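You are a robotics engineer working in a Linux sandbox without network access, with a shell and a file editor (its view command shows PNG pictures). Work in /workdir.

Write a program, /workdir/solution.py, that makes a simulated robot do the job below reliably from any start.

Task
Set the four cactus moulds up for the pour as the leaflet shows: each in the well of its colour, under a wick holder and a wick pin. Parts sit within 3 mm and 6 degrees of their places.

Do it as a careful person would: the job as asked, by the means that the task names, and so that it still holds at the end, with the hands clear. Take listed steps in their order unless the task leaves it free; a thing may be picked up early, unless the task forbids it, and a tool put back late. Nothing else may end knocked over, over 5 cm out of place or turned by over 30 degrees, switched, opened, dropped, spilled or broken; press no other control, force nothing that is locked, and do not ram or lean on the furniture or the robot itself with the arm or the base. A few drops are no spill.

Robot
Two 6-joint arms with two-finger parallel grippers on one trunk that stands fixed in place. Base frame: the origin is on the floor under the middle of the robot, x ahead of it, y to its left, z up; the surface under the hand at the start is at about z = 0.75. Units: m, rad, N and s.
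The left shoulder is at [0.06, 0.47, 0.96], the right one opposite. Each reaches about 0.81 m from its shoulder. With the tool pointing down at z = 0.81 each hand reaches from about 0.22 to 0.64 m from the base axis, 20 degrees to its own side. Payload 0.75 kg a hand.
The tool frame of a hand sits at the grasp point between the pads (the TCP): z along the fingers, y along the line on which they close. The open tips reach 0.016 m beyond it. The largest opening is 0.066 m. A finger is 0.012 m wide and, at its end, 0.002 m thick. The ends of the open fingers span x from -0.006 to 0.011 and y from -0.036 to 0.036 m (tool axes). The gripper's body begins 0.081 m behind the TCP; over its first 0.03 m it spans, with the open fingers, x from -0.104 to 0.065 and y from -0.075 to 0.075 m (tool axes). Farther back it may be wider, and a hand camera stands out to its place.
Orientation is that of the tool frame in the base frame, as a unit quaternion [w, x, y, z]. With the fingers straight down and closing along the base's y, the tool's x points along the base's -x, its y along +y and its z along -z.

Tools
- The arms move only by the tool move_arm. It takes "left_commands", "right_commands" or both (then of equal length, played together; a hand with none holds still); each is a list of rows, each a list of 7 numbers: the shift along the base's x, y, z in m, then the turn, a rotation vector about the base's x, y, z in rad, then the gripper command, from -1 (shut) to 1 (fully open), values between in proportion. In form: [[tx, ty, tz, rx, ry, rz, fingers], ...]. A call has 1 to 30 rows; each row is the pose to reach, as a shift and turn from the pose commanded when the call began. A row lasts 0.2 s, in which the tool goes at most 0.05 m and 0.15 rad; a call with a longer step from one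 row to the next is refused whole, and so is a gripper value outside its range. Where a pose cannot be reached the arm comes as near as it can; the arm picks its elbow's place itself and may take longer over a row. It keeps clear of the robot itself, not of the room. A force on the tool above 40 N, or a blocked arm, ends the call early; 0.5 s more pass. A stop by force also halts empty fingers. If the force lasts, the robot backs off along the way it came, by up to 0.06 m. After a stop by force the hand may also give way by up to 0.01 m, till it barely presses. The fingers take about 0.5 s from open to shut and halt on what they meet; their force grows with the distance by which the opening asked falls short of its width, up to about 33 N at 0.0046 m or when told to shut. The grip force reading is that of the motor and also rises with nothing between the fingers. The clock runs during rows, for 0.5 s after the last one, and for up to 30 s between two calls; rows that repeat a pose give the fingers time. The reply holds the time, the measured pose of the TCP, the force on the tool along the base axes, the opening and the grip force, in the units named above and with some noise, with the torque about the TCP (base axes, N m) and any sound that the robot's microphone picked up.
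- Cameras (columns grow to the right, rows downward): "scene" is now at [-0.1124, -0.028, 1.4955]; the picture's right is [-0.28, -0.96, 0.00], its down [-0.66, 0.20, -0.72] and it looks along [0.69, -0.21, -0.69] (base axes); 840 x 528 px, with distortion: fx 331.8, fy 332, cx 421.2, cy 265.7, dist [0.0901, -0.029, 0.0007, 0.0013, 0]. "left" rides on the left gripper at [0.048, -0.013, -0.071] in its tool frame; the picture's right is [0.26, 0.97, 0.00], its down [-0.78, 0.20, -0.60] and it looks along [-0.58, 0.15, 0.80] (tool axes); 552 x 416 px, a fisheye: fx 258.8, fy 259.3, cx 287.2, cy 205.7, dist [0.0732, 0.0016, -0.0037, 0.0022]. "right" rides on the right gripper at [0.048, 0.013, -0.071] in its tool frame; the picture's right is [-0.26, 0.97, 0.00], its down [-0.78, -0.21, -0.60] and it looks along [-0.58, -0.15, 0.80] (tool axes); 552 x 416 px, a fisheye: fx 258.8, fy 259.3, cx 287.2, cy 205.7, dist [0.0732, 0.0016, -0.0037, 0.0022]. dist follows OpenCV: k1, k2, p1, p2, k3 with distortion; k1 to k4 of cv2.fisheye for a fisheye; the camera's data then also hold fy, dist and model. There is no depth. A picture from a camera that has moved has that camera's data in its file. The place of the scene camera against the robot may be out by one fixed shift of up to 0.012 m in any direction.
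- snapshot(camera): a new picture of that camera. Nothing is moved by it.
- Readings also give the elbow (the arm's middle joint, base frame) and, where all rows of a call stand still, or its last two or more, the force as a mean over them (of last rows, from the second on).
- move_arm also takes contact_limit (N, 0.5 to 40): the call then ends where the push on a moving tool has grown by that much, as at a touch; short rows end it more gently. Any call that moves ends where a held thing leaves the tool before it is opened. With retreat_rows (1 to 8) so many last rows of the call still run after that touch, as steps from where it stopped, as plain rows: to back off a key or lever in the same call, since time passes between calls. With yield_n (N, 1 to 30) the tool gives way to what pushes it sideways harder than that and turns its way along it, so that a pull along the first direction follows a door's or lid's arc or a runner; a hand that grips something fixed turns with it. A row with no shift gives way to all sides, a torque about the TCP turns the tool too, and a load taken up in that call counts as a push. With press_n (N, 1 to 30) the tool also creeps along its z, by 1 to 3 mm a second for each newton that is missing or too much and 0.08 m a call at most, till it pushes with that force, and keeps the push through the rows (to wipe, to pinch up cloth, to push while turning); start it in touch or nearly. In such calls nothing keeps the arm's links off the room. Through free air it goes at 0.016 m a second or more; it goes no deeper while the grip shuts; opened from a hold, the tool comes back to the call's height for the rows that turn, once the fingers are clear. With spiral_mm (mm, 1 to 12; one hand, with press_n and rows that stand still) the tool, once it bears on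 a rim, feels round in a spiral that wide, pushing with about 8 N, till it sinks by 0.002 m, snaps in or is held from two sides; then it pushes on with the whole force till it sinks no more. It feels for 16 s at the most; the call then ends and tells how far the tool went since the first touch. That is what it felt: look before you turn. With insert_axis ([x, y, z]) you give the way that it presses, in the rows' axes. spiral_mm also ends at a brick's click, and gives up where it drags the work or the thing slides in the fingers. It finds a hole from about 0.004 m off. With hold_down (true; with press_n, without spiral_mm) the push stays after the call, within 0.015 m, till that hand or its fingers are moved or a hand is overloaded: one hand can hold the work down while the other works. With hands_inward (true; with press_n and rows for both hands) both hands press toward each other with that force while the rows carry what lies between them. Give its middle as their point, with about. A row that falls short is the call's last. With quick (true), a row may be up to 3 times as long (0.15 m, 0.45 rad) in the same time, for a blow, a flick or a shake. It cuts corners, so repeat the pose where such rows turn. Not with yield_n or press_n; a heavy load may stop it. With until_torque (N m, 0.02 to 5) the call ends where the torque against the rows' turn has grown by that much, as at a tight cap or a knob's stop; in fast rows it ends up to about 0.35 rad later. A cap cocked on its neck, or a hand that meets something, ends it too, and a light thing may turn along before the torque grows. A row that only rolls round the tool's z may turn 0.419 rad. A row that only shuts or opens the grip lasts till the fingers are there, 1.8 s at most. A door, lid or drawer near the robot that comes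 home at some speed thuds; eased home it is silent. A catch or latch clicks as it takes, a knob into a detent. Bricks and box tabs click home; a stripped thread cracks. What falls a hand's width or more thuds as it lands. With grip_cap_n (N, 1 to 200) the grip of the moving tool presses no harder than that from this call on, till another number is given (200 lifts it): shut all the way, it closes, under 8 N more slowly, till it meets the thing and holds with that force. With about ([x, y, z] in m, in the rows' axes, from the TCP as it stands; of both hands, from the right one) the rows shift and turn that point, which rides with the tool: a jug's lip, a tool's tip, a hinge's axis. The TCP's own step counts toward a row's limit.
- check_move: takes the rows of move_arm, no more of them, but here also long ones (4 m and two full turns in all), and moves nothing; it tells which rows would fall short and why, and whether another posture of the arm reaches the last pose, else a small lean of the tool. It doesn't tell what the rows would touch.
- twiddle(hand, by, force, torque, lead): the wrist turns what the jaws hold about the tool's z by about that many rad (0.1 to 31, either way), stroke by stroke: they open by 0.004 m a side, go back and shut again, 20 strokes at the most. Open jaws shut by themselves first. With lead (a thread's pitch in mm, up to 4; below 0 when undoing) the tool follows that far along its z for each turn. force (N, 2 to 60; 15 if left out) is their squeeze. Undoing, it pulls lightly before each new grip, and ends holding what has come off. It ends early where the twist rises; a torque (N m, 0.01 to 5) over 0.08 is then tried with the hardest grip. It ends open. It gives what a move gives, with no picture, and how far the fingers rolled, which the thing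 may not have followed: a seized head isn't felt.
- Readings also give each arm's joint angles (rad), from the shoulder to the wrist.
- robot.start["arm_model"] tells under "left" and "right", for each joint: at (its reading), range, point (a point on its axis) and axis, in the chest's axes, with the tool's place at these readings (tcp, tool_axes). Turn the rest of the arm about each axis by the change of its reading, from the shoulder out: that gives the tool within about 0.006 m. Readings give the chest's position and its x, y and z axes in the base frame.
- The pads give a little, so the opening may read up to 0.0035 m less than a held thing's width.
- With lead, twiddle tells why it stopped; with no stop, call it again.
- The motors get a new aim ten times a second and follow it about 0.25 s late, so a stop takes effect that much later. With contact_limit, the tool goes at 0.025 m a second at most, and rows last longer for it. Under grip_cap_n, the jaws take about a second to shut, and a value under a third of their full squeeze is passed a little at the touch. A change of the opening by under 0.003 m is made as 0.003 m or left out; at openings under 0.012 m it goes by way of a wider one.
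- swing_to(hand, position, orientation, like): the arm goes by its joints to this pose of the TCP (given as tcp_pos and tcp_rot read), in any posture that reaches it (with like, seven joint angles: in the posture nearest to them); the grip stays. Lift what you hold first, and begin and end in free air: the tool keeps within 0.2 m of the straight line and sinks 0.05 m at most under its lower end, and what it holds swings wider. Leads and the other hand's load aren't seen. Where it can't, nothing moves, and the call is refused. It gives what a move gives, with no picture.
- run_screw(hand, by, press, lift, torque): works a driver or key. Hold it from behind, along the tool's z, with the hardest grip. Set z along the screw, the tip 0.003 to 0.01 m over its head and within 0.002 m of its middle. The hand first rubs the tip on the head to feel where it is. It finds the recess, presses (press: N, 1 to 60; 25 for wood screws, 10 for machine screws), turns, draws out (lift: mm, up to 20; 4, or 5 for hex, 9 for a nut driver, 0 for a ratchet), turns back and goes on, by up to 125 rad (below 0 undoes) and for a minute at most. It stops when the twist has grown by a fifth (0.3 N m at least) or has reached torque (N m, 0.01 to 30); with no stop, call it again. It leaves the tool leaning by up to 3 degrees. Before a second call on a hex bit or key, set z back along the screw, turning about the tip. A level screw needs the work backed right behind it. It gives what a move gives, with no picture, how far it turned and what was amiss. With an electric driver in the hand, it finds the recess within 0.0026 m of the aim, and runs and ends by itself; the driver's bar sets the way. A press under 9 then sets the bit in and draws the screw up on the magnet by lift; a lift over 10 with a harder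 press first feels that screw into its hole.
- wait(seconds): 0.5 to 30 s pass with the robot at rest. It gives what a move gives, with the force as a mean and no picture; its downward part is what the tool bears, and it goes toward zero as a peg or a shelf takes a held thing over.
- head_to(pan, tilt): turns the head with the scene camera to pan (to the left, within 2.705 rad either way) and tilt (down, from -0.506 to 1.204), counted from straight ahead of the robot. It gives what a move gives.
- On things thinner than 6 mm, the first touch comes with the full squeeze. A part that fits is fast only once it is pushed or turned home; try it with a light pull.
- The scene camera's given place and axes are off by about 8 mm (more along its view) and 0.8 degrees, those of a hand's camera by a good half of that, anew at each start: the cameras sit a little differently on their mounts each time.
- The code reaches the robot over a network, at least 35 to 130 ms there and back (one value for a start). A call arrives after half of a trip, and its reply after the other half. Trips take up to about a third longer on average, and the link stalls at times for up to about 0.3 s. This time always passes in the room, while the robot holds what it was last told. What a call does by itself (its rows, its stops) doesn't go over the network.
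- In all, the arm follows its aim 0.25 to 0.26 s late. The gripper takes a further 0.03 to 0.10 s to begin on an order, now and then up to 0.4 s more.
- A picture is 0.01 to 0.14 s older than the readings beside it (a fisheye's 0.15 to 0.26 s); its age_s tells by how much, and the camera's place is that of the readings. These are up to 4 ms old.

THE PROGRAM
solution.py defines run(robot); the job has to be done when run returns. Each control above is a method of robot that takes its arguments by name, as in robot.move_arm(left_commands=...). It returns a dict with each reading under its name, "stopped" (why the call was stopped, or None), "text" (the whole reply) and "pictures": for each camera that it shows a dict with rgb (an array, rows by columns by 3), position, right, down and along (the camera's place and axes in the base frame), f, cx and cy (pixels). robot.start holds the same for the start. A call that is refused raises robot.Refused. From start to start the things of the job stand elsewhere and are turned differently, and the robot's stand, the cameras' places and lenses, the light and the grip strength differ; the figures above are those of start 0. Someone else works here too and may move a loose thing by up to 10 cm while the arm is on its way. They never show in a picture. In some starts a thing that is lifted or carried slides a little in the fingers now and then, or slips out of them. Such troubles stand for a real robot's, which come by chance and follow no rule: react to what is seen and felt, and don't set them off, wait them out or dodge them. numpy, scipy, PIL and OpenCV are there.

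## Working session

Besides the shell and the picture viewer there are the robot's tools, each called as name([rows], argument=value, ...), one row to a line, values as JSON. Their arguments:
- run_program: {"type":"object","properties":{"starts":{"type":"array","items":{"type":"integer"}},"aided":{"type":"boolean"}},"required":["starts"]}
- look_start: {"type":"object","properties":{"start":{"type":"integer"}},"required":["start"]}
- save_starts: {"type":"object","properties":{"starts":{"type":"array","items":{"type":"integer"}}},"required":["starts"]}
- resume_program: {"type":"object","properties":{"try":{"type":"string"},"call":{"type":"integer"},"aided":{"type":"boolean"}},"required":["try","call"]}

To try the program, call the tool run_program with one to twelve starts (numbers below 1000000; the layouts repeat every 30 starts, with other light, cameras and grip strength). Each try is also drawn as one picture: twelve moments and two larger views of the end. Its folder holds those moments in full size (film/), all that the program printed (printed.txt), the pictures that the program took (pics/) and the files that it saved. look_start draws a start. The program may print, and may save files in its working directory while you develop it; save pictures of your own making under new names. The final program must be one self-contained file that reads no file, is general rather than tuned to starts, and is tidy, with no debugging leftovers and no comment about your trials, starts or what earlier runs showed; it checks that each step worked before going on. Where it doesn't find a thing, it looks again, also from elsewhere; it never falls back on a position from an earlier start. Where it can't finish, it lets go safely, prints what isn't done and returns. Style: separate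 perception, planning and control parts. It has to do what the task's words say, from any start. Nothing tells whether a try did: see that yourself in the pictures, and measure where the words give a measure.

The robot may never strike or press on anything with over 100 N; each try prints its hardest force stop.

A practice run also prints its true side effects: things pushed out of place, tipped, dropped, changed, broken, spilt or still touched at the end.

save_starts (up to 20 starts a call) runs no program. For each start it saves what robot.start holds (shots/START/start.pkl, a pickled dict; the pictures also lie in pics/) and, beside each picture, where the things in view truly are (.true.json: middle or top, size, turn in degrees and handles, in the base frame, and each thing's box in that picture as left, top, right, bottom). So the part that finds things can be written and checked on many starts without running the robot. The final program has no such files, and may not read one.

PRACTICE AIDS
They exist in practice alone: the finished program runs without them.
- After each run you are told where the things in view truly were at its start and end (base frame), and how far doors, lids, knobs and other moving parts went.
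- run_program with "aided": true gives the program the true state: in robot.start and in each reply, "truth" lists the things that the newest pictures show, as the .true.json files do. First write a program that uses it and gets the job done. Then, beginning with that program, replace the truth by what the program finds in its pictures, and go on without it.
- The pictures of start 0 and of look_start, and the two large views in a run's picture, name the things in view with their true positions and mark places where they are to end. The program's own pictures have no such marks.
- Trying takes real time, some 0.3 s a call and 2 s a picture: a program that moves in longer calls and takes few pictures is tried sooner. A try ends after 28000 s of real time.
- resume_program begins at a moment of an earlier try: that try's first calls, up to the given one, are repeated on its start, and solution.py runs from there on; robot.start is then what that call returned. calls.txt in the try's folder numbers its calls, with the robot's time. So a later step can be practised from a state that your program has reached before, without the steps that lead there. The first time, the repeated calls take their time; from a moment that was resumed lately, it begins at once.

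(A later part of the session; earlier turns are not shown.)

```bash
cd /workdir; cat src/00_geometry.py src/10_shapes.py
```

```text
"""Sets four cactus moulds up for the pour: mould, wick holder and wick pin at each well.

Parts of the file:
  geometry    poses and rotations
  shapes      what the kit and the fingers look like
  perception  cameras, fitting shapes to pictures, finding things
  planning    the arm's kinematics, choice of hand and grasp
  control     moving a soft arm exactly
  the job     pick, place, check, and what to do after a mishap

A pose is a 4x4 matrix.  A small change of a pose is [turn, shift] in its own axes.
Lengths are in metres and angles in radians.
"""
from collections import Counter, namedtuple
from itertools import product

import cv2
import numpy as np
from scipy.linalg import block_diag
from scipy.spatial import ConvexHull
from scipy.spatial.transform import Rotation

# ============================================================================ geometry

MM = 1e-3
DEG = np.pi / 180
X, Y, Z = np.eye(3)


def turn(vector):
    """The rotation matrix of a rotation vector."""
    return cv2.Rodrigues(np.asarray(vector, float))[0]


def turn_vector(matrix):
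    return Rotation.from_matrix(matrix).as_rotvec()


def pose(rotation=None, position=(0, 0, 0)):
    T = np.eye(4)
    T[:3, 3] = position
    if rotation is not None:
        T[:3, :3] = rotation
    return T


def inverse(T):
    return pose(T[:3, :3].T, -T[:3, :3].T @ T[:3, 3])


def transform(T, points):
    return np.asarray(points) @ T[:3, :3].T + T[:3, 3]


def nudged(T, change):
    return T @ pose(turn(change[:3]), change[3:])


def change_between(A, B):
    """The change that takes pose A to pose B."""
    D = inverse(A) @ B
    return np.r_[turn_vector(D[:3, :3]), D[:3, 3]]


def shifted(T, shift):
    """The pose T moved along the axes of the frame it is given in."""
    return pose(T[:3, :3], T[:3, 3] + shift)


def adjoint(T):
    """Takes a change given in the axes of T to the frame that T is given in."""
    R = T[:3, :3]
    return np.block([[R, np.zeros((3, 3))], [np.cross(T[:3, 3], R.T).T, R]])


def reframed(doubt, T):
    """A covariance given in the axes of T, in the frame that T is given in."""
    return adjoint(T) @ doubt @ adjoint(T).T


def unit(v):
    return v / np.maximum(np.linalg.norm(v, axis=-1, keepdims=True), 1e-12)


def angle_between(a, b):
    return float(np.arccos(np.clip(unit(a) @ unit(b), -1, 1)))


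def heading(direction):
    return float(np.arctan2(direction[1], direction[0]))


def towards(direction):
    """The least rotation that takes z to this direction."""
    return turn(unit(np.cross(Z, direction) + 1e-9 * X) * angle_between(Z, direction))


def spin(angle):
    return pose(turn(Z * angle))


def spread(turns, shifts):
    """A covariance of a pose from standard deviations in degrees and millimetres."""
    return np.diag(np.r_[np.broadcast_to(turns, 3) * DEG, np.broadcast_to(shifts, 3) * MM] ** 2)


# ============================================================================== shapes
# A shape has its origin in the middle of its foot, with z up.  It gives
#   edges(eye)  the edges that show from a viewpoint
#   solids      convex bodies that hide what lies behind them
#   pieces      the corners of convex bodies that a hand must keep clear of
#   points      points on its outline, to search for it by
#   probe       how far to either side of that outline its colour and the ground's are looked for

COLOURS = ("purple", "yellow", "blue", "pink")
RGB = {
    "wood": (170, 115, 75), "wood side": (85, 55, 32), "post": (225, 170, 115),
    "post side": (135, 88, 48), "brass": (170, 100, 25), "board": (140, 138, 138),
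    "border": (215, 180, 130), "white": (208, 198, 188), "white side": (125, 118, 108),
    "holder": (225, 172, 100), "hole": (95, 58, 35), "black": (45, 40, 42), "shadow": (90, 88, 88),
    "purple ring": (170, 120, 190), "yellow ring": (228, 198, 92),
    "blue ring": (155, 185, 220), "pink ring": (245, 162, 178),
    "purple": (135, 88, 165), "yellow": (205, 172, 48), "blue": (85, 135, 178), "pink": (205, 105, 135),
}
GROUNDS = ("board", "shadow", "wood", "white")
DARK_FLOOR = 15.0           # added to a pixel's value before it is used in a ratio

# point, tangent, outward direction, expected colour step outward (zero: any), weight in a fit, and how sure it is to show
Edges = namedtuple("Edges", "point tangent outward step weight sure")


def log_colour(name):
    return np.log(np.array(RGB[name]) + DARK_FLOOR)


def colour_step(inner, outer):
    return log_colour(outer) - log_colour(inner)


def hue(logs):
    """Log colours without their brightness, which shading makes unreliable."""
    return logs - logs.mean(-1, keepdims=True)


def make_edges(point, tangent, outward, step, weight=1.0):
    shape = np.shape(point)
    return Edges(np.asarray(point), np.broadcast_to(tangent, shape), np.broadcast_to(outward, shape),
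                 np.broadcast_to(step, shape), np.broadcast_to(weight, shape[:1]), np.ones(shape[0]))


def join(parts):
    return Edges(*(np.concatenate(column) for column in zip(*parts)))


def select(edges, which):
    return Edges(*(column[which] for column in edges))


def moved_edges(edges, T):
    R = T[:3, :3]
    return edges._replace(point=transform(T, edges.point), tangent=edges.tangent @ R.T, outward=edges.outward @ R.T)


def line(a, b, count, outward, step, weight=1.0):
    a, b = np.array(a, float), np.array(b, float)
    along = (np.arange(count)[:, None] + 0.5) / count
    return make_edges(a + (b - a) * along, unit(b - a), np.array(outward, float), step, weight)


def spokes(count, first=0.0, last=2 * np.pi):
    angle = first + (last - first) * (np.arange(count) + 0.5) / count
    return np.stack([np.cos(angle), np.sin(angle), 0 * angle], 1)


def circle(centre, radius, count, step, weight=1.0, first=0.0, last=2 * np.pi):
    out = spokes(count, first, last)
    return make_edges(np.array(centre) + radius * out, np.cross(Z, out), out, step, weight)


def rod_sides(foot, radius, low, high, count, eye, step, weight=1.0):
    """The two outlines of an upright rod, as seen from eye."""
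    foot = np.array([foot[0], foot[1], 0.0])
    towards = (eye - foot) * [1, 1, 0]
    cosine = radius / max(np.linalg.norm(towards), 1.01 * radius)
    towards = unit(towards)
    parts = []
    for side in (-1, 1):
        out = towards * cosine + side * np.cross(Z, towards) * np.sqrt(1 - cosine ** 2)
        parts.append(line(foot + radius * out + Z * low, foot + radius * out + Z * high, count, out, step, weight))
    return join(parts)


def box_top(centre, half, height, inset, pitch, eye, to_side, to_ground, weight=1.0):
    """The rim of a box's top.  A rim whose side face shows only as a sliver is left out."""
    centre, parts = np.array(centre, float), []
    for axis in (0, 1):
        along, reach = np.eye(3)[1 - axis], half[1 - axis] - inset
        for side in (-1, 1):
            out = side * np.eye(3)[axis]
            middle = centre + out * half[axis]
            rim = line(middle - along * reach, middle + along * reach, max(2, int(2 * reach / pitch)), out, to_ground, weight)
            sight = eye - rim.point
            side_angle = height * (sight @ out) / np.sum(sight ** 2, 1)
            rim = rim._replace(step=np.where(side_angle[:, None] > 0, to_side, to_ground))
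            parts.append(select(rim, (side_angle < 0) | (side_angle > 0.012)))
    return join(parts)


def outline(points, eye, count, step, weight=1.0):
    """The outline of the convex body round these points, as seen from eye."""
    axis = unit(points.mean(0) - eye)
    across = unit(np.cross(axis, np.eye(3)[np.argmin(np.abs(axis))]))
    plane = np.array([across, np.cross(axis, across)])
    flat = (points - eye) @ plane.T / ((points - eye) @ axis)[:, None]
    corner = ConvexHull(flat).vertices
    after = np.roll(corner, -1)
    sides = flat[after] - flat[corner]
    length = np.linalg.norm(sides, axis=1)
    ends = np.cumsum(length)
    at = (np.arange(count) + 0.5) / count * ends[-1]
    k = np.searchsorted(ends, at)
    share = ((at - ends[k]) / length[k] + 1)[:, None]
    first, second = points[corner[k]], points[after[k]]
    outward = unit(sides[k] @ [[0, -1], [1, 0]]) @ plane
    return make_edges(first + share * (second - first), unit(second - first), outward, step, weight)


def lathe(profile, count=36):
    """Points on a body of revolution with this list of (radius, height)."""
    return np.vstack([radius * spokes(count) + Z * height for radius, height in profile])


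def solid(points):
    """The faces (normal, offset) of the convex body round these points."""
    return np.unique(np.round(ConvexHull(points).equations, 7), axis=0)


def filled(corners, counts):
    """A grid of points in a body whose eight corners are listed like those of a box."""
    points = np.reshape(corners, (2, 2, 2, 3))
    for axis, count in enumerate(counts):
        share = np.linspace(0, 1, count)
        points = np.moveaxis(np.tensordot(np.stack([1 - share, share], 1), points, (1, axis)), 0, axis)
    return points.reshape(-1, 3)


def box_corners(centre, half_x, half_y, low, high):
    return np.array([[centre[0] + i * half_x, centre[1] + j * half_y, z]
                     for i in (-1, 1) for j in (-1, 1) for z in (low, high)])


class Stand:
    """The wooden stand: four wells along y, each ringed in its colour, between two posts with pegs."""
    HALF = (53.8 * MM, 164.9 * MM)
    TOP, WELL, WELL_FLOOR, POST_TOP, PEG_TOP = 22.4 * MM, 26.5 * MM, 8 * MM, 49 * MM, 60 * MM
    RING, POST_X, POST_HALF, PEG = (28.13 * MM, 31.8 * MM), 41 * MM, 6.85 * MM, 1.73 * MM
    WELL_Y = dict(zip(COLOURS, (-120 * MM, -40 * MM, 40 * MM, 120 * MM)))
    colour, probe = "wood", 12 * MM

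    def __init__(self):
        self.posts = [(side * self.POST_X, y) for y in self.WELL_Y.values() for side in (-1, 1)]
        self.points = box_corners((0, 0), *self.HALF, 0, self.TOP - 0.5 * MM)
        blocks = [self.points] + [box_corners(post, 7 * MM, 7 * MM, 0, self.POST_TOP - 0.3 * MM) for post in self.posts]
        self.solids = [solid(block) for block in blocks]
        self.pieces = blocks + [box_corners(post, self.PEG, self.PEG, 0, self.PEG_TOP) for post in self.posts]
        self.pits = [self.WELL * spokes(24) + [0, y, self.WELL_FLOOR] for y in self.WELL_Y.values()]

    def edges(self, eye):
        parts = [box_top((0, 0, self.TOP - 0.4 * MM), self.HALF, self.TOP, 8 * MM, 7 * MM, eye,
                         colour_step("wood", "wood side"), hue(colour_step("wood", "board")), 0.4)]
        for colour, y in self.WELL_Y.items():
            step = colour_step("wood", colour + " ring")
            parts.append(circle((0, y, self.TOP), self.RING[0], 40, step))
            parts.append(circle((0, y, self.TOP), self.RING[1], 40, -step))
        for post in self.posts:
            parts.append(box_top((*post, self.POST_TOP), (self.POST_HALF,) * 2, self.POST_TOP - self.TOP, 1 * MM,
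                                 2.9 * MM, eye, colour_step("post", "post side"), colour_step("post", "wood")))
            parts.append(rod_sides(post, self.PEG, self.POST_TOP + 2 * MM, self.PEG_TOP - 3 * MM, 3, eye,
                                   colour_step("brass", "post"), 0.7))
        return join(parts)


class Board:
    """The board under the kit, with its border, the holders' rails and the pins' block.  Its origin is on its face."""
    HALF, BORDER, THICKNESS = (130 * MM, 360 * MM), 3.7 * MM, 9 * MM
    STAND = (60 * MM, 0, 0)
    RAILS = ((25 * MM, -270 * MM), (95 * MM, -270 * MM))
    RAIL_HALF, RAIL_TOP = (3.9 * MM, 75 * MM), 12 * MM
    BLOCK, BLOCK_HALF, BLOCK_TOP = (-70 * MM, -245 * MM), (11.9 * MM, 90 * MM), 47 * MM
    BLOCK_HOLES = np.array([[-70, -170 - 50 * k, 47] for k in range(4)]) * MM
    probe = 12 * MM

    def __init__(self):
        self.solids = [solid(box_corners(self.BLOCK, *self.BLOCK_HALF, 0, self.BLOCK_TOP - 0.3 * MM))]
        self.pieces = [box_corners((0, 0), *self.HALF, -self.THICKNESS, 0),
                       box_corners(self.BLOCK, *self.BLOCK_HALF, 0, self.BLOCK_TOP)]
        self.pieces += [box_corners(rail, *self.RAIL_HALF, 0, self.RAIL_TOP) for rail in self.RAILS]
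        self.pits = [box_corners(hole, 2 * MM, 2 * MM, 0, 0) for hole in self.BLOCK_HOLES]

    def edges(self, eye):
        step = colour_step("board", "border")
        inner = np.array(self.HALF) - self.BORDER
        to_side, to_board = colour_step("white", "white side"), colour_step("white", "board")
        parts = []
        for half, sign in ((inner, 1), (self.HALF, -1)):
            for axis in (0, 1):
                along = np.eye(3)[1 - axis] * (half[1 - axis] - 15 * MM)
                for side in (-1, 1):
                    out = side * np.eye(3)[axis]
                    middle = out * half[axis]
                    parts.append(line(middle - along, middle + along, (60, 24)[axis], out, sign * step, 0.7))
        for rail in self.RAILS:
            parts.append(box_top((*rail, self.RAIL_TOP), self.RAIL_HALF, self.RAIL_TOP, 1.5 * MM, 5 * MM, eye,
                                 to_side, to_board, 0.7))
        parts.append(box_top((*self.BLOCK, self.BLOCK_TOP), self.BLOCK_HALF, self.BLOCK_TOP, 3 * MM, 4.5 * MM, eye,
                             to_side, to_board))
        return join(parts)


class Mould:
    """A ribbed barrel with a star-shaped mouth, and a hole for the wick in its base."""
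    WIDTH, HEIGHT = 51 * MM, 40 * MM
    PROFILE = ((24.1 * MM, 0), (25.4 * MM, 7 * MM), (25.35 * MM, 32 * MM), (23.1 * MM, 40 * MM))
    SYMMETRY, STAR, HOLE = 16, (20 * MM, 14.5 * MM), 2.1 * MM
    probe, middle = 6 * MM, Z * 20 * MM

    def __init__(self, colour, squash=np.eye(3)):
        self.colour = colour
        self.points = lathe(self.PROFILE) @ squash
        self.solids = [solid(lathe([(23.5 * MM, 2 * MM), (23.5 * MM, 39 * MM)], 12) @ squash)]
        self.pieces = [self.points]
        half = np.pi / self.SYMMETRY
        corners = spokes(2 * self.SYMMETRY, -half / 2, 2 * np.pi - half / 2) * np.tile(self.STAR, self.SYMMETRY)[:, None]
        corners = (corners + Z * self.HEIGHT) @ squash
        self.star = join([line(a + 0.2 * (b - a), a + 0.8 * (b - a), 2, unit(np.cross(b - a, Z)), np.full(3, 0.7))
                          for a, b in zip(corners, np.roll(corners, -1, 0))])
        self.hole = circle((0, 0, 0), self.HOLE, 12, np.full(3, 0.7))

    def squeezed(self, direction, width):
        """This mould as it looks when pressed to that width along that direction."""
        whole = self.HEIGHT if abs(direction[2]) > 0.7 else self.WIDTH
        return Mould(self.colour, np.eye(3) - np.outer(direction, direction) * max(1 - width / whole, 0))

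    def edges(self, eye):
        ends = (self.star, eye - Z * self.HEIGHT), (self.hole, -eye)
        return join([outline(self.points, eye, 70, 0, 0.6)] + [edges for edges, way in ends if unit(way)[2] > 0.3])


class Holder:
    """A flat stick along x with round ends, chamfered edges and three countersunk holes."""
    LENGTH, WIDTH, HEIGHT, CHAMFER, SYMMETRY = 111.8 * MM, 13.8 * MM, 5 * MM, 0.8 * MM, 2
    HOLES = ((-41 * MM, 3.47 * MM), (0.0, 2.95 * MM), (41 * MM, 3.47 * MM))
    colour, probe, middle = "holder", 4 * MM, Z * 2.5 * MM

    def __init__(self):
        self.solids = [solid(box_corners((0, 0), 52 * MM, 6.3 * MM, 0.7 * MM, self.HEIGHT - 0.3 * MM))]
        disc = lathe(((self.WIDTH / 2, 0), (self.WIDTH / 2, self.HEIGHT)), 12)
        self.points = np.vstack([disc + X * x for x in np.linspace(-0.5, 0.5, 15) * (self.LENGTH - self.WIDTH)])
        self.pieces = [self.points]
        top, straight, rim = self.HEIGHT, (self.LENGTH - self.WIDTH) / 2, []
        for side in (-1, 1):
            y, first = side * self.WIDTH / 2, -side * np.pi / 2
            rim.append(line((-straight, y, top), (straight, y, top), 18, side * Y, 0, 0.5))
            rim.append(circle((side * straight, 0, top), self.WIDTH / 2, 8, 0, 0.7, first, first + np.pi))
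        self.rim = join(rim)
        self.holes = join([circle((x, 0, top), radius, 16, colour_step("hole", "holder"), 1.3) for x, radius in self.HOLES])

    def edges(self, eye):
        """The rim is the outline, except where a side shows: there it lies somewhere on the way down to that darker side."""
        rim, chamfer = self.rim, self.CHAMFER
        facing = np.sum(unit(eye - rim.point) * rim.outward, 1)[:, None]
        cases = [facing > 0.25, facing > 0, facing > -0.7]
        inward = np.select(cases, [chamfer / 2, chamfer / 4, 0], chamfer)
        down = np.select(cases, [chamfer / 2, self.HEIGHT / 2, chamfer], 0)
        rim = rim._replace(point=rim.point - inward * rim.outward - down * Z, weight=rim.weight * (1 - 0.4 * cases[1][:, 0]),
                           step=cases[0] * np.array([-0.5, -0.5, -0.4]))
        return join([rim, self.holes])


class Pin:
    """A pointed steel shaft under a black head.  Its origin is the tip."""
    WIDTH, HEIGHT, SHAFT, SYMMETRY = 14 * MM, 60 * MM, 44 * MM, 24
    HEAD = ((5 * MM, SHAFT), (7 * MM, 46 * MM), (7 * MM, 58 * MM), (5.05 * MM, HEIGHT))
    RADIUS, POINT = 1.25 * MM, 4 * MM
    colour, probe, middle = "black", 4 * MM, Z * 52 * MM

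    def __init__(self, held=False):
        self.shaft_sure = 1 if held else 0.2        # steel hardly shows on the grey board
        self.points = lathe(self.HEAD, 24)
        self.solids = [solid(lathe(((6.4 * MM, 45.5 * MM), (6.4 * MM, 58.5 * MM)), 12))]
        self.pieces = [self.points, lathe([(self.RADIUS, z) for z in np.linspace(0, self.SHAFT, 8)], 4)]
        self.cone = lathe(((0.55 * MM, 0), (self.RADIUS, self.POINT), (self.RADIUS, 2 * self.POINT)), 12)

    def edges(self, eye):
        point, low, high = outline(self.cone, eye, 16, 0, 1.2), 1.2 * self.POINT, self.SHAFT - 8 * MM
        count = int(angle_between(eye - Z * low, eye - Z * high) / 0.008) + 2       # the longer it looks, the more it counts
        shaft = join([rod_sides((0, 0), self.RADIUS, low, high, count, eye, 0, 0.7), select(point, point.point[:, 2] < 0.9 * self.POINT)])
        return join([outline(self.points, eye, 28, colour_step("black", "white side")), shaft._replace(sure=shaft.sure * self.shaft_sure)])


class Fingers:
    """The two fingers at some opening, in the tool frame."""
    TIP, TIP_HALF_WIDTH, WIDEST = np.array([2.5, 0, 16]) * MM, 5.5 * MM, 66 * MM
    WEDGE = np.array([[-1.2, 0, 16], [7, 0, 16], [-1.2, 2, 16], [8.4, 2, 16], [-29, 7.7, -60], [27, 8.2, -60],
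                      [-25, 35, -60], [23.5, 35, -60]]) * MM
    KNUCKLE = np.array([[x, y, z] for x, z in ((18, -27), (28, -38), (31, -50), (28, -65), (0, -65))
                        for y in (0.11 * (16 - z), 35)]) * MM

    def __init__(self, width):
        self.width = width
        self.solids = [solid(self.placed(part, side)) for side in (-1, 1) for part in (self.WEDGE, self.KNUCKLE)]

    def placed(self, points, side):
        return (points + Y * self.width / 2) * [1, side, 1]

    def edges(self, eye):
        lines = (((9.06, 3.42, 12.72), (14.09, 14.55, -12.7), 12, (1, 1, 0)),
                 ((4.6, 0, 16), (0.2, 0, 16.05), 5, (0, 0, 1)),
                 ((-2.7, 0.32, 12), (-20.8, 5.37, -37.3), 14, (-1, -1, 0)))
        return join([line(*self.placed(np.array([a, b]) * MM, side), count, np.array(outward) * [1, side, 1],
                          colour_step("black", "board")) for side in (-1, 1) for a, b, count, outward in lines])

    def skin(self):
        """Points all over both fingers."""
        points = np.vstack([filled(self.WEDGE, (12, 3, 4)), self.KNUCKLE])
        return np.vstack([self.placed(points, side) for side in (-1, 1)])
```

```bash
cd /workdir; cat src/20_fitting.py
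```

```text
# ========================================================================== perception

TABLE = 0.75
BOARD = TABLE + Board.THICKNESS
HEAD_DOUBT, STILL_DOUBT = spread(0.8, 10), spread(0.1, 1)       # of the head camera, before and after its first fit


class View:
    """One picture, with the lens that took it and the pose that the robot read for it."""

    def __init__(self, picture):
        self.rgb = np.asarray(picture["rgb"])
        self.image = cv2.GaussianBlur(self.rgb.astype(np.float32), (0, 0), 0.7)
        self.size = np.array(self.rgb.shape[1::-1])
        self.focal = np.array([picture["f"], picture.get("fy", picture["f"])])
        self.centre = np.array([picture["cx"], picture["cy"]])
        self.lens = np.r_[np.array(picture.get("dist", ()), float), np.zeros(5)]
        self.fisheye = picture.get("model") == "fisheye"
        self.plain = 0.55 / MM if self.fisheye else 0       # pixels per metre from which on an edge has to show
        axes = np.array([picture["right"], picture["down"], picture["along"]]).T
        self.read = pose(Rotation.from_matrix(axes).as_matrix(), picture["position"])

    def project(self, points):
        """Pixels of points that are given in the camera's frame."""
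        k = self.lens
        if self.fisheye:
            r = np.maximum(np.hypot(points[..., 0], points[..., 1]), 1e-12)
            angle = np.minimum(np.arctan2(r, points[..., 2]), 1.6)
            q = angle ** 2
            flat = points[..., :2] * (angle * (1 + q * (k[0] + q * (k[1] + q * (k[2] + q * k[3])))) / r)[..., None]
        else:
            x, y = np.moveaxis(points[..., :2] / np.maximum(points[..., 2:], 1e-3), -1, 0)
            q = np.minimum(x * x + y * y, 2.5)
            gain = 1 + q * (k[0] + q * (k[1] + q * k[4]))
            flat = np.stack([x * gain + 2 * k[2] * x * y + k[3] * (q + 2 * x * x),
                             y * gain + k[2] * (q + 2 * y * y) + 2 * k[3] * x * y], -1)
        return flat * self.focal + self.centre

    def slopes(self, points):
        """How the pixels of these points move with the points, (n, 2, 3)."""
        here = self.project(points)
        return np.stack([(self.project(points + 1e-5 * axis) - here) / 1e-5 for axis in np.eye(3)], -1)

    def shows(self, pixels, margin=4):
        inside = np.all((pixels > margin) & (pixels < self.size - 1 - margin), -1)
        if self.fisheye:
            inside &= np.linalg.norm(pixels - self.size / 2, axis=-1) < 0.5 * self.size[0]
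        return inside

    def sample(self, pixels, image=None):
        """The picture's values at these pixels."""
        flat = np.asarray(pixels, np.float32).reshape(-1, 2)
        grid = np.resize(flat, (len(flat) // 1024 + 1, 1024, 2))
        values = cv2.remap(self.image if image is None else image, grid, None, cv2.INTER_LINEAR, borderMode=cv2.BORDER_REPLICATE)
        return values.reshape(-1, 3)[:len(flat)].reshape(np.shape(pixels)[:-1] + (3,))


# a picture, its camera's true pose, what rides before that camera, the share of each body's edges that matched,
# and the bodies that should show plainly but don't
Sight = namedtuple("Sight", "view camera riders shares absent", defaults=((), None, ()))


def log_pixels(sight, points):
    """The log colours that a picture has at these points, and whether each point is in the picture."""
    pixels = sight.view.project(transform(inverse(sight.camera), points))
    return np.log(sight.view.sample(pixels) + DARK_FLOOR), sight.view.shows(pixels)


class Body:
    """A shape at a pose; doubt is the covariance of that pose, or None where it counts as known."""

    def __init__(self, shape, at, doubt=None):
        self.shape, self.at, self.doubt = shape, at, doubt


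def carried(bodies, T):
    """These bodies, given in the frame T, in the frame that T is given in."""
    return [Body(body.shape, T @ body.at) for body in bodies]


def hidden(points, eye, bodies):
    """Which points a solid of these bodies hides from eye."""
    result = np.zeros(len(points), bool)
    for body in bodies:
        back = inverse(body.at)
        start = transform(back, points)
        way = transform(back, eye) - start
        for faces in body.shape.solids:
            height, rate = start @ faces[:, :3].T + faces[:, 3], way @ faces[:, :3].T
            crossing = -height / np.where(np.abs(rate) < 1e-12, 1e-12, rate)
            enter = np.where(rate < 0, crossing, 0).max(1)
            leave = np.where(rate >= 0, crossing, 1).min(1)
            result |= np.maximum(enter, 0) < np.minimum(leave, 1)
    return result


def covered(sight, points, bodies):
    """Which points the hand or one of these bodies hides in a picture."""
    everything = list(bodies) + carried(sight.riders, sight.camera)
    return hidden(points.reshape(-1, 3), sight.camera[:3, 3], everything).reshape(points.shape[:-1])


def blockers_in(sight, bodies):
    return carried(bodies, inverse(sight.camera)) + list(sight.riders)


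def visible_edges(view, camera, body, others, clearance=1.2 * MM):
    """The edges of a body, in its own frame, that lie in the picture with nothing before or close beside them."""
    eye = camera[:3, 3]
    edges = body.shape.edges(transform(inverse(body.at), eye))
    edges = select(edges, view.shows(view.project(transform(inverse(camera) @ body.at, edges.point))))
    placed = moved_edges(edges, body.at)
    others = [other for other in others if other is not body]
    beside = np.vstack([placed.point + side * clearance * placed.outward for side in (-1, 1)])
    blocked = hidden(beside, eye, others).reshape(2, -1).any(0)
    if not isinstance(body.shape, Fingers):
        blocked |= hidden(placed.point + 0.3 * MM * placed.outward, eye, [body])
    return select(edges, ~blocked)


def edge_pixels(view, seen):
    """Pixels, outward picture normals and pixel slopes of edges given in the camera's frame."""
    slopes = view.slopes(seen.point)
    tangent = unit(np.einsum("nij,nj->ni", slopes, seen.tangent))
    normal = tangent @ [[0, -1], [1, 0]]
    normal *= np.sign(np.einsum("ni,nij,nj->n", normal, slopes, seen.outward) + 1e-9)[:, None]
    return view.project(seen.point), normal, slopes


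def search_edges(view, pixels, normals, steps, reach):
    """How far along its normal each edge truly lies, in pixels, and whether it was found."""
    offsets = np.arange(-reach - 1.5, reach + 1.51, 0.5)
    across = pixels[:, None] + offsets[:, None] * normals[:, None]
    along = (normals @ [[0, 1], [-1, 0]])[:, None]
    profile = sum(view.sample(across + k * along) for k in (-1, 0, 1)) / 3
    rise = profile[:, 4:] - profile[:, :-4]
    level = (profile[:, 4:] + profile[:, :-4]) / 2 + DARK_FLOOR
    expected = unit(steps)[:, None]
    free = ~steps.any(1)[:, None]

    def strength(gradient):
        match = np.sum(gradient * expected, 2)
        rest = gradient - match[..., None] * expected
        rest = np.linalg.norm(rest - rest.mean(2, keepdims=True), axis=2)
        return np.where(free, np.linalg.norm(gradient, axis=2), match - 0.5 * rest)

    offsets, rows = offsets[2:-2], np.arange(len(pixels))
    score = strength(rise / level)
    peak = (score[:, 1:-1] >= score[:, :-2]) & (score[:, 1:-1] >= score[:, 2:])
    full = np.where(free[:, 0], 0.3, 0.45 * np.linalg.norm(steps, axis=1))[:, None]
    merit = peak * np.minimum(score[:, 1:-1] / full, 1) * np.exp(-0.4 * (offsets[1:-1] / reach) ** 2)
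    best = np.argmax(merit, 1) + 1
    found = peak[rows, best - 1] & (score[rows, best] > np.maximum(0.2 * full[:, 0], 0.04))
    even = rise / level[rows, best][:, None]
    even = np.where(free, np.linalg.norm(even, axis=2), np.sum(even * expected, 2))
    near = np.clip(best[:, None] + [-1, 0, 1], 1, even.shape[1] - 2)
    best = near[rows, np.argmax(even[rows[:, None], near], 1)]
    before, top, after = (even[rows, best + k] for k in (-1, 0, 1))
    fraction = np.clip(0.5 * (before - after) / np.minimum(before - 2 * top + after, -1e-9), -1, 1)
    return offsets[best] + 0.5 * fraction, found


# camera pose and its covariance; per body: pose, covariance, plain edges matched and looked for, and how closely all match
Fit = namedtuple("Fit", "camera doubt bodies")
BodyFit = namedtuple("BodyFit", "at doubt matched sought score")
PIXEL_NOISE = 0.6


def fit(view, camera, doubt, bodies, blockers=(), first=None, reaches=(6, 4, 2.5, 1.5, 1.5)):
    """Adjusts the camera (if doubt is given) and each doubtful body till their edges lie on the picture's.

    The given poses are the prior.  first maps "camera" or a body to another pose to begin from.
    blockers only hide things; they are given in the camera's frame.
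    """
    first = first or {}
    priors = [camera] + [body.at for body in bodies]
    doubts = [doubt] + [body.doubt for body in bodies]
    now = [first.get("camera", camera)] + [first.get(body, body.at) for body in bodies]
    free = [k for k, d in enumerate(doubts) if d is not None]
    place = {k: slice(6 * i, 6 * i + 6) for i, k in enumerate(free)}
    stiffness = np.zeros((6 * len(free),) * 2)
    for k in free:
        stiffness[place[k], place[k]] = np.linalg.inv(doubts[k])

    for round_, reach in enumerate(reaches):
        if round_ % 2 == 0:
            placed = [Body(body.shape, at) for body, at in zip(bodies, now[1:])]
            edges = [visible_edges(view, now[0], body, placed + carried(blockers, now[0])) for body in placed]
        owner = np.repeat(np.arange(1, len(now)), [len(e.point) for e in edges])
        if not len(owner):
            return Fit(now[0], doubt, [BodyFit(body.at, body.doubt, 0, 0, 0) for body in bodies])
        relative = [inverse(now[0]) @ at for at in now]
        seen = join([moved_edges(e, T) for e, T in zip(edges, relative[1:])])
        pixels, normals, slopes = edge_pixels(view, seen)
        offset, found = search_edges(view, pixels, normals, seen.step, reach)
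        pull = np.einsum("ni,nij->nj", normals, slopes)
        lever = np.hstack([np.cross(seen.point, pull), pull])
        jacobian = np.zeros((len(owner), len(stiffness)))
        for k in free:
            if k == 0:
                jacobian[:, place[k]] = -lever
            else:
                jacobian[owner == k, place[k]] = lever[owner == k] @ adjoint(relative[k])
        strayed = np.concatenate([change_between(priors[k], now[k]) for k in free] + [[]])
        change = np.zeros(len(stiffness))
        for scale in (0.8 * reach, 0.5 * reach, 0.3 * reach, 0.3 * reach):
            weight = found * seen.weight ** 2 / (1 + ((offset - jacobian @ change) / scale) ** 2) ** 2 / PIXEL_NOISE ** 2
            information = jacobian.T @ (jacobian * weight[:, None]) + stiffness
            change = np.linalg.solve(information, jacobian.T @ (weight * offset) - stiffness @ strayed)
        for k in free:
            now[k] = nudged(now[k], change[place[k]])

    miss = np.where(found, np.abs(offset - jacobian @ change), np.inf)
    score = seen.weight * (np.exp(-0.5 * (miss / PIXEL_NOISE) ** 2) - 0.35)
    judged = owner * (np.abs(np.sum(pull * seen.outward, 1)) >= view.plain)
    covariance = np.linalg.inv(information)
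    after = [covariance[place[k], place[k]] if k in place else None for k in range(len(now))]
    return Fit(now[0], after[0], [BodyFit(now[k], after[k], seen.sure[(judged == k) & (miss < 1)].sum(), seen.sure[judged == k].sum(),
                                          score[owner == k].sum()) for k in range(1, len(now))])


def rough_changes(view, seen, to_camera, doubt, count=3, limit=76):
    """Likely changes of a pose whose doubt is too wide for fit, best first.

    seen are the edges in the camera's frame; to_camera takes a change of that pose to their motion in this frame.
    """
    if len(seen.point) < 8:
        return [np.zeros(6)]
    rng = np.random.default_rng(0)
    seen = select(seen, rng.permutation(len(seen.point))[:220])
    pixels, normals, slopes = edge_pixels(view, seen)
    motion = np.concatenate([np.cross(seen.point[:, None], slopes), slopes], 2) @ to_camera
    radius = int(np.clip(3 * np.sqrt(np.einsum("nij,jk,nik->n", motion, doubt, motion).max()), 12, limit) / 2)
    logs = np.log(cv2.GaussianBlur(view.image, (0, 0), 0.8) + DARK_FLOOR)
    rises = np.concatenate(np.gradient(logs, axis=(1, 0)), 2)
    rises = np.pad(rises, ((2 * radius + 2,) * 2, (2 * radius + 2,) * 2, (0, 0)))
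    maps = np.empty((len(pixels), 2 * radius + 1, 2 * radius + 1), np.float32)
    for k, (u, v) in enumerate(np.round(pixels).astype(int) + 2):
        patch = rises[v:v + 4 * radius + 1, u:u + 4 * radius + 1]
        step = seen.step[k] if seen.step[k].any() else np.full(3, 0.3)
        match = patch @ np.outer(normals[k], step / (0.2 * step @ step)).astype(np.float32).ravel()
        match = np.clip(match if seen.step[k].any() else np.abs(match), 0, 1)
        near = 0.5 * cv2.dilate(match, np.ones((3, 3))) + 0.5 * cv2.dilate(match, np.ones((7, 7)))
        maps[k] = near[::2, ::2]
    stiffness = np.linalg.inv(doubt)
    moves = (motion / 2).reshape(-1, 6).T.astype(np.float32)

    def merit(changes):
        cell = np.clip(changes.astype(np.float32) @ moves + (radius + 0.5), 0, 2 * radius).astype(np.int32)
        support = maps[np.arange(len(maps)), cell[:, 1::2], cell[:, ::2]].mean(1)
        return support - 0.004 * np.sum((changes @ stiffness) * changes, 1)

    metric = np.einsum("nij,nik->jk", motion, motion) / len(motion)

    def best_few(changes, keep, apart):
        order = changes[np.argsort(-merit(changes))[:600]]
        kept = []
        while len(order) and len(kept) < keep:
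            kept.append(order[0])
            gap = order - order[0]
            order = order[np.sum((gap @ metric) * gap, 1) > apart ** 2]
        return np.array(kept)

    changes = rng.standard_normal((12000, 6)) @ np.linalg.cholesky(doubt).T * 1.2
    for keep, pixels_off in ((40, 4.0), (20, 2.5), (10, 1.2)):
        kept = best_few(changes, keep, pixels_off)
        jitter = np.linalg.cholesky(np.linalg.inv(metric / pixels_off ** 2 + 2 * stiffness))
        changes = np.vstack([kept, np.repeat(kept, 100, 0) + rng.standard_normal((100 * len(kept), 6)) @ jitter.T * 0.7])
    return list(best_few(changes, count, 4.0))


def share_matched(fits):
    return sum(f.matched for f in fits) / max(sum(f.sought for f in fits), 1)


def locate_camera(view, camera, doubt, bodies, blockers=()):
    """Fits a camera whose pose may be well off, trying the likely rough poses in turn."""
    everything = list(bodies) + carried(blockers, camera)
    seen = join([moved_edges(visible_edges(view, camera, body, everything), inverse(camera) @ body.at) for body in bodies])
    best = None
    for change in rough_changes(view, seen, -np.eye(6), doubt):
        result = fit(view, camera, doubt, bodies, blockers, {"camera": nudged(camera, change)})
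        if best is None or sum(f.matched for f in result.bodies) > sum(f.matched for f in best.bodies):
            best = result
        if share_matched(best.bodies) > 0.7:
            break
    return best


def locate_swung(view, camera, body, pivot, blockers):
    """Fits a body that may have swung far about the y axis of the pivot frame, which is given in its own."""
    def fitted(angle):
        at = body.at @ pivot @ pose(turn(Y * angle)) @ inverse(pivot)
        doubt = reframed(spread([0.15, 1.2, 0.15], [1, 0.08, 1]), pivot)
        return fit(view, camera, None, [Body(body.shape, at, doubt)], blockers, None, (2.5, 1.5, 1.5)).bodies[0]

    return max((fitted(angle) for angle in np.arange(-24, 25, 2) * DEG), key=lambda result: result.score)


def locate_body(view, camera, body, blockers=()):
    """Fits one body whose pose may be well off, from a known camera pose."""
    def fitted(change):
        return fit(view, camera, None, [body], blockers, {body: nudged(body.at, change)}, reaches).bodies[0]

    relative = inverse(camera) @ body.at
    reaches = np.clip(body.shape.probe * view.focal[0] / np.linalg.norm(relative[:3, 3]), 1.5, (4, 3, 2, 1.5, 1.5))
    best = fitted(np.zeros(6))
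    if share_matched([best]) > 0.75:
        return best
    seen = moved_edges(visible_edges(view, camera, body, carried(blockers, camera)), relative)
    return max([best] + [fitted(change) for change in rough_changes(view, seen, adjoint(relative), body.doubt)],
               key=lambda result: result.matched)


def locate_in_all(sights, body, others):
    """Fits one body to one picture after the other; the fit counts the edges of all, and each has to bear it out."""
    for sight in sights:
        result = locate_body(sight.view, sight.camera, body, blockers_in(sight, others))
        body = Body(body.shape, result.at, result.doubt + reframed(spread(1, 0.7), pose(None, body.shape.middle)))
    if len(sights) == 1:
        return result
    body.doubt = reframed(spread(0.3, 0.4), pose(None, body.shape.middle))
    fits = [fit(sight.view, sight.camera, None, [body], blockers_in(sight, others), None, (1.5, 1.5)).bodies[0] for sight in sights]
    borne_out = all(one.matched >= 0.35 * one.sought - 3 for one in fits)
    return BodyFit(result.at, result.doubt, borne_out * sum(one.matched for one in fits), sum(one.sought for one in fits),
                   sum(one.score for one in fits))
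```

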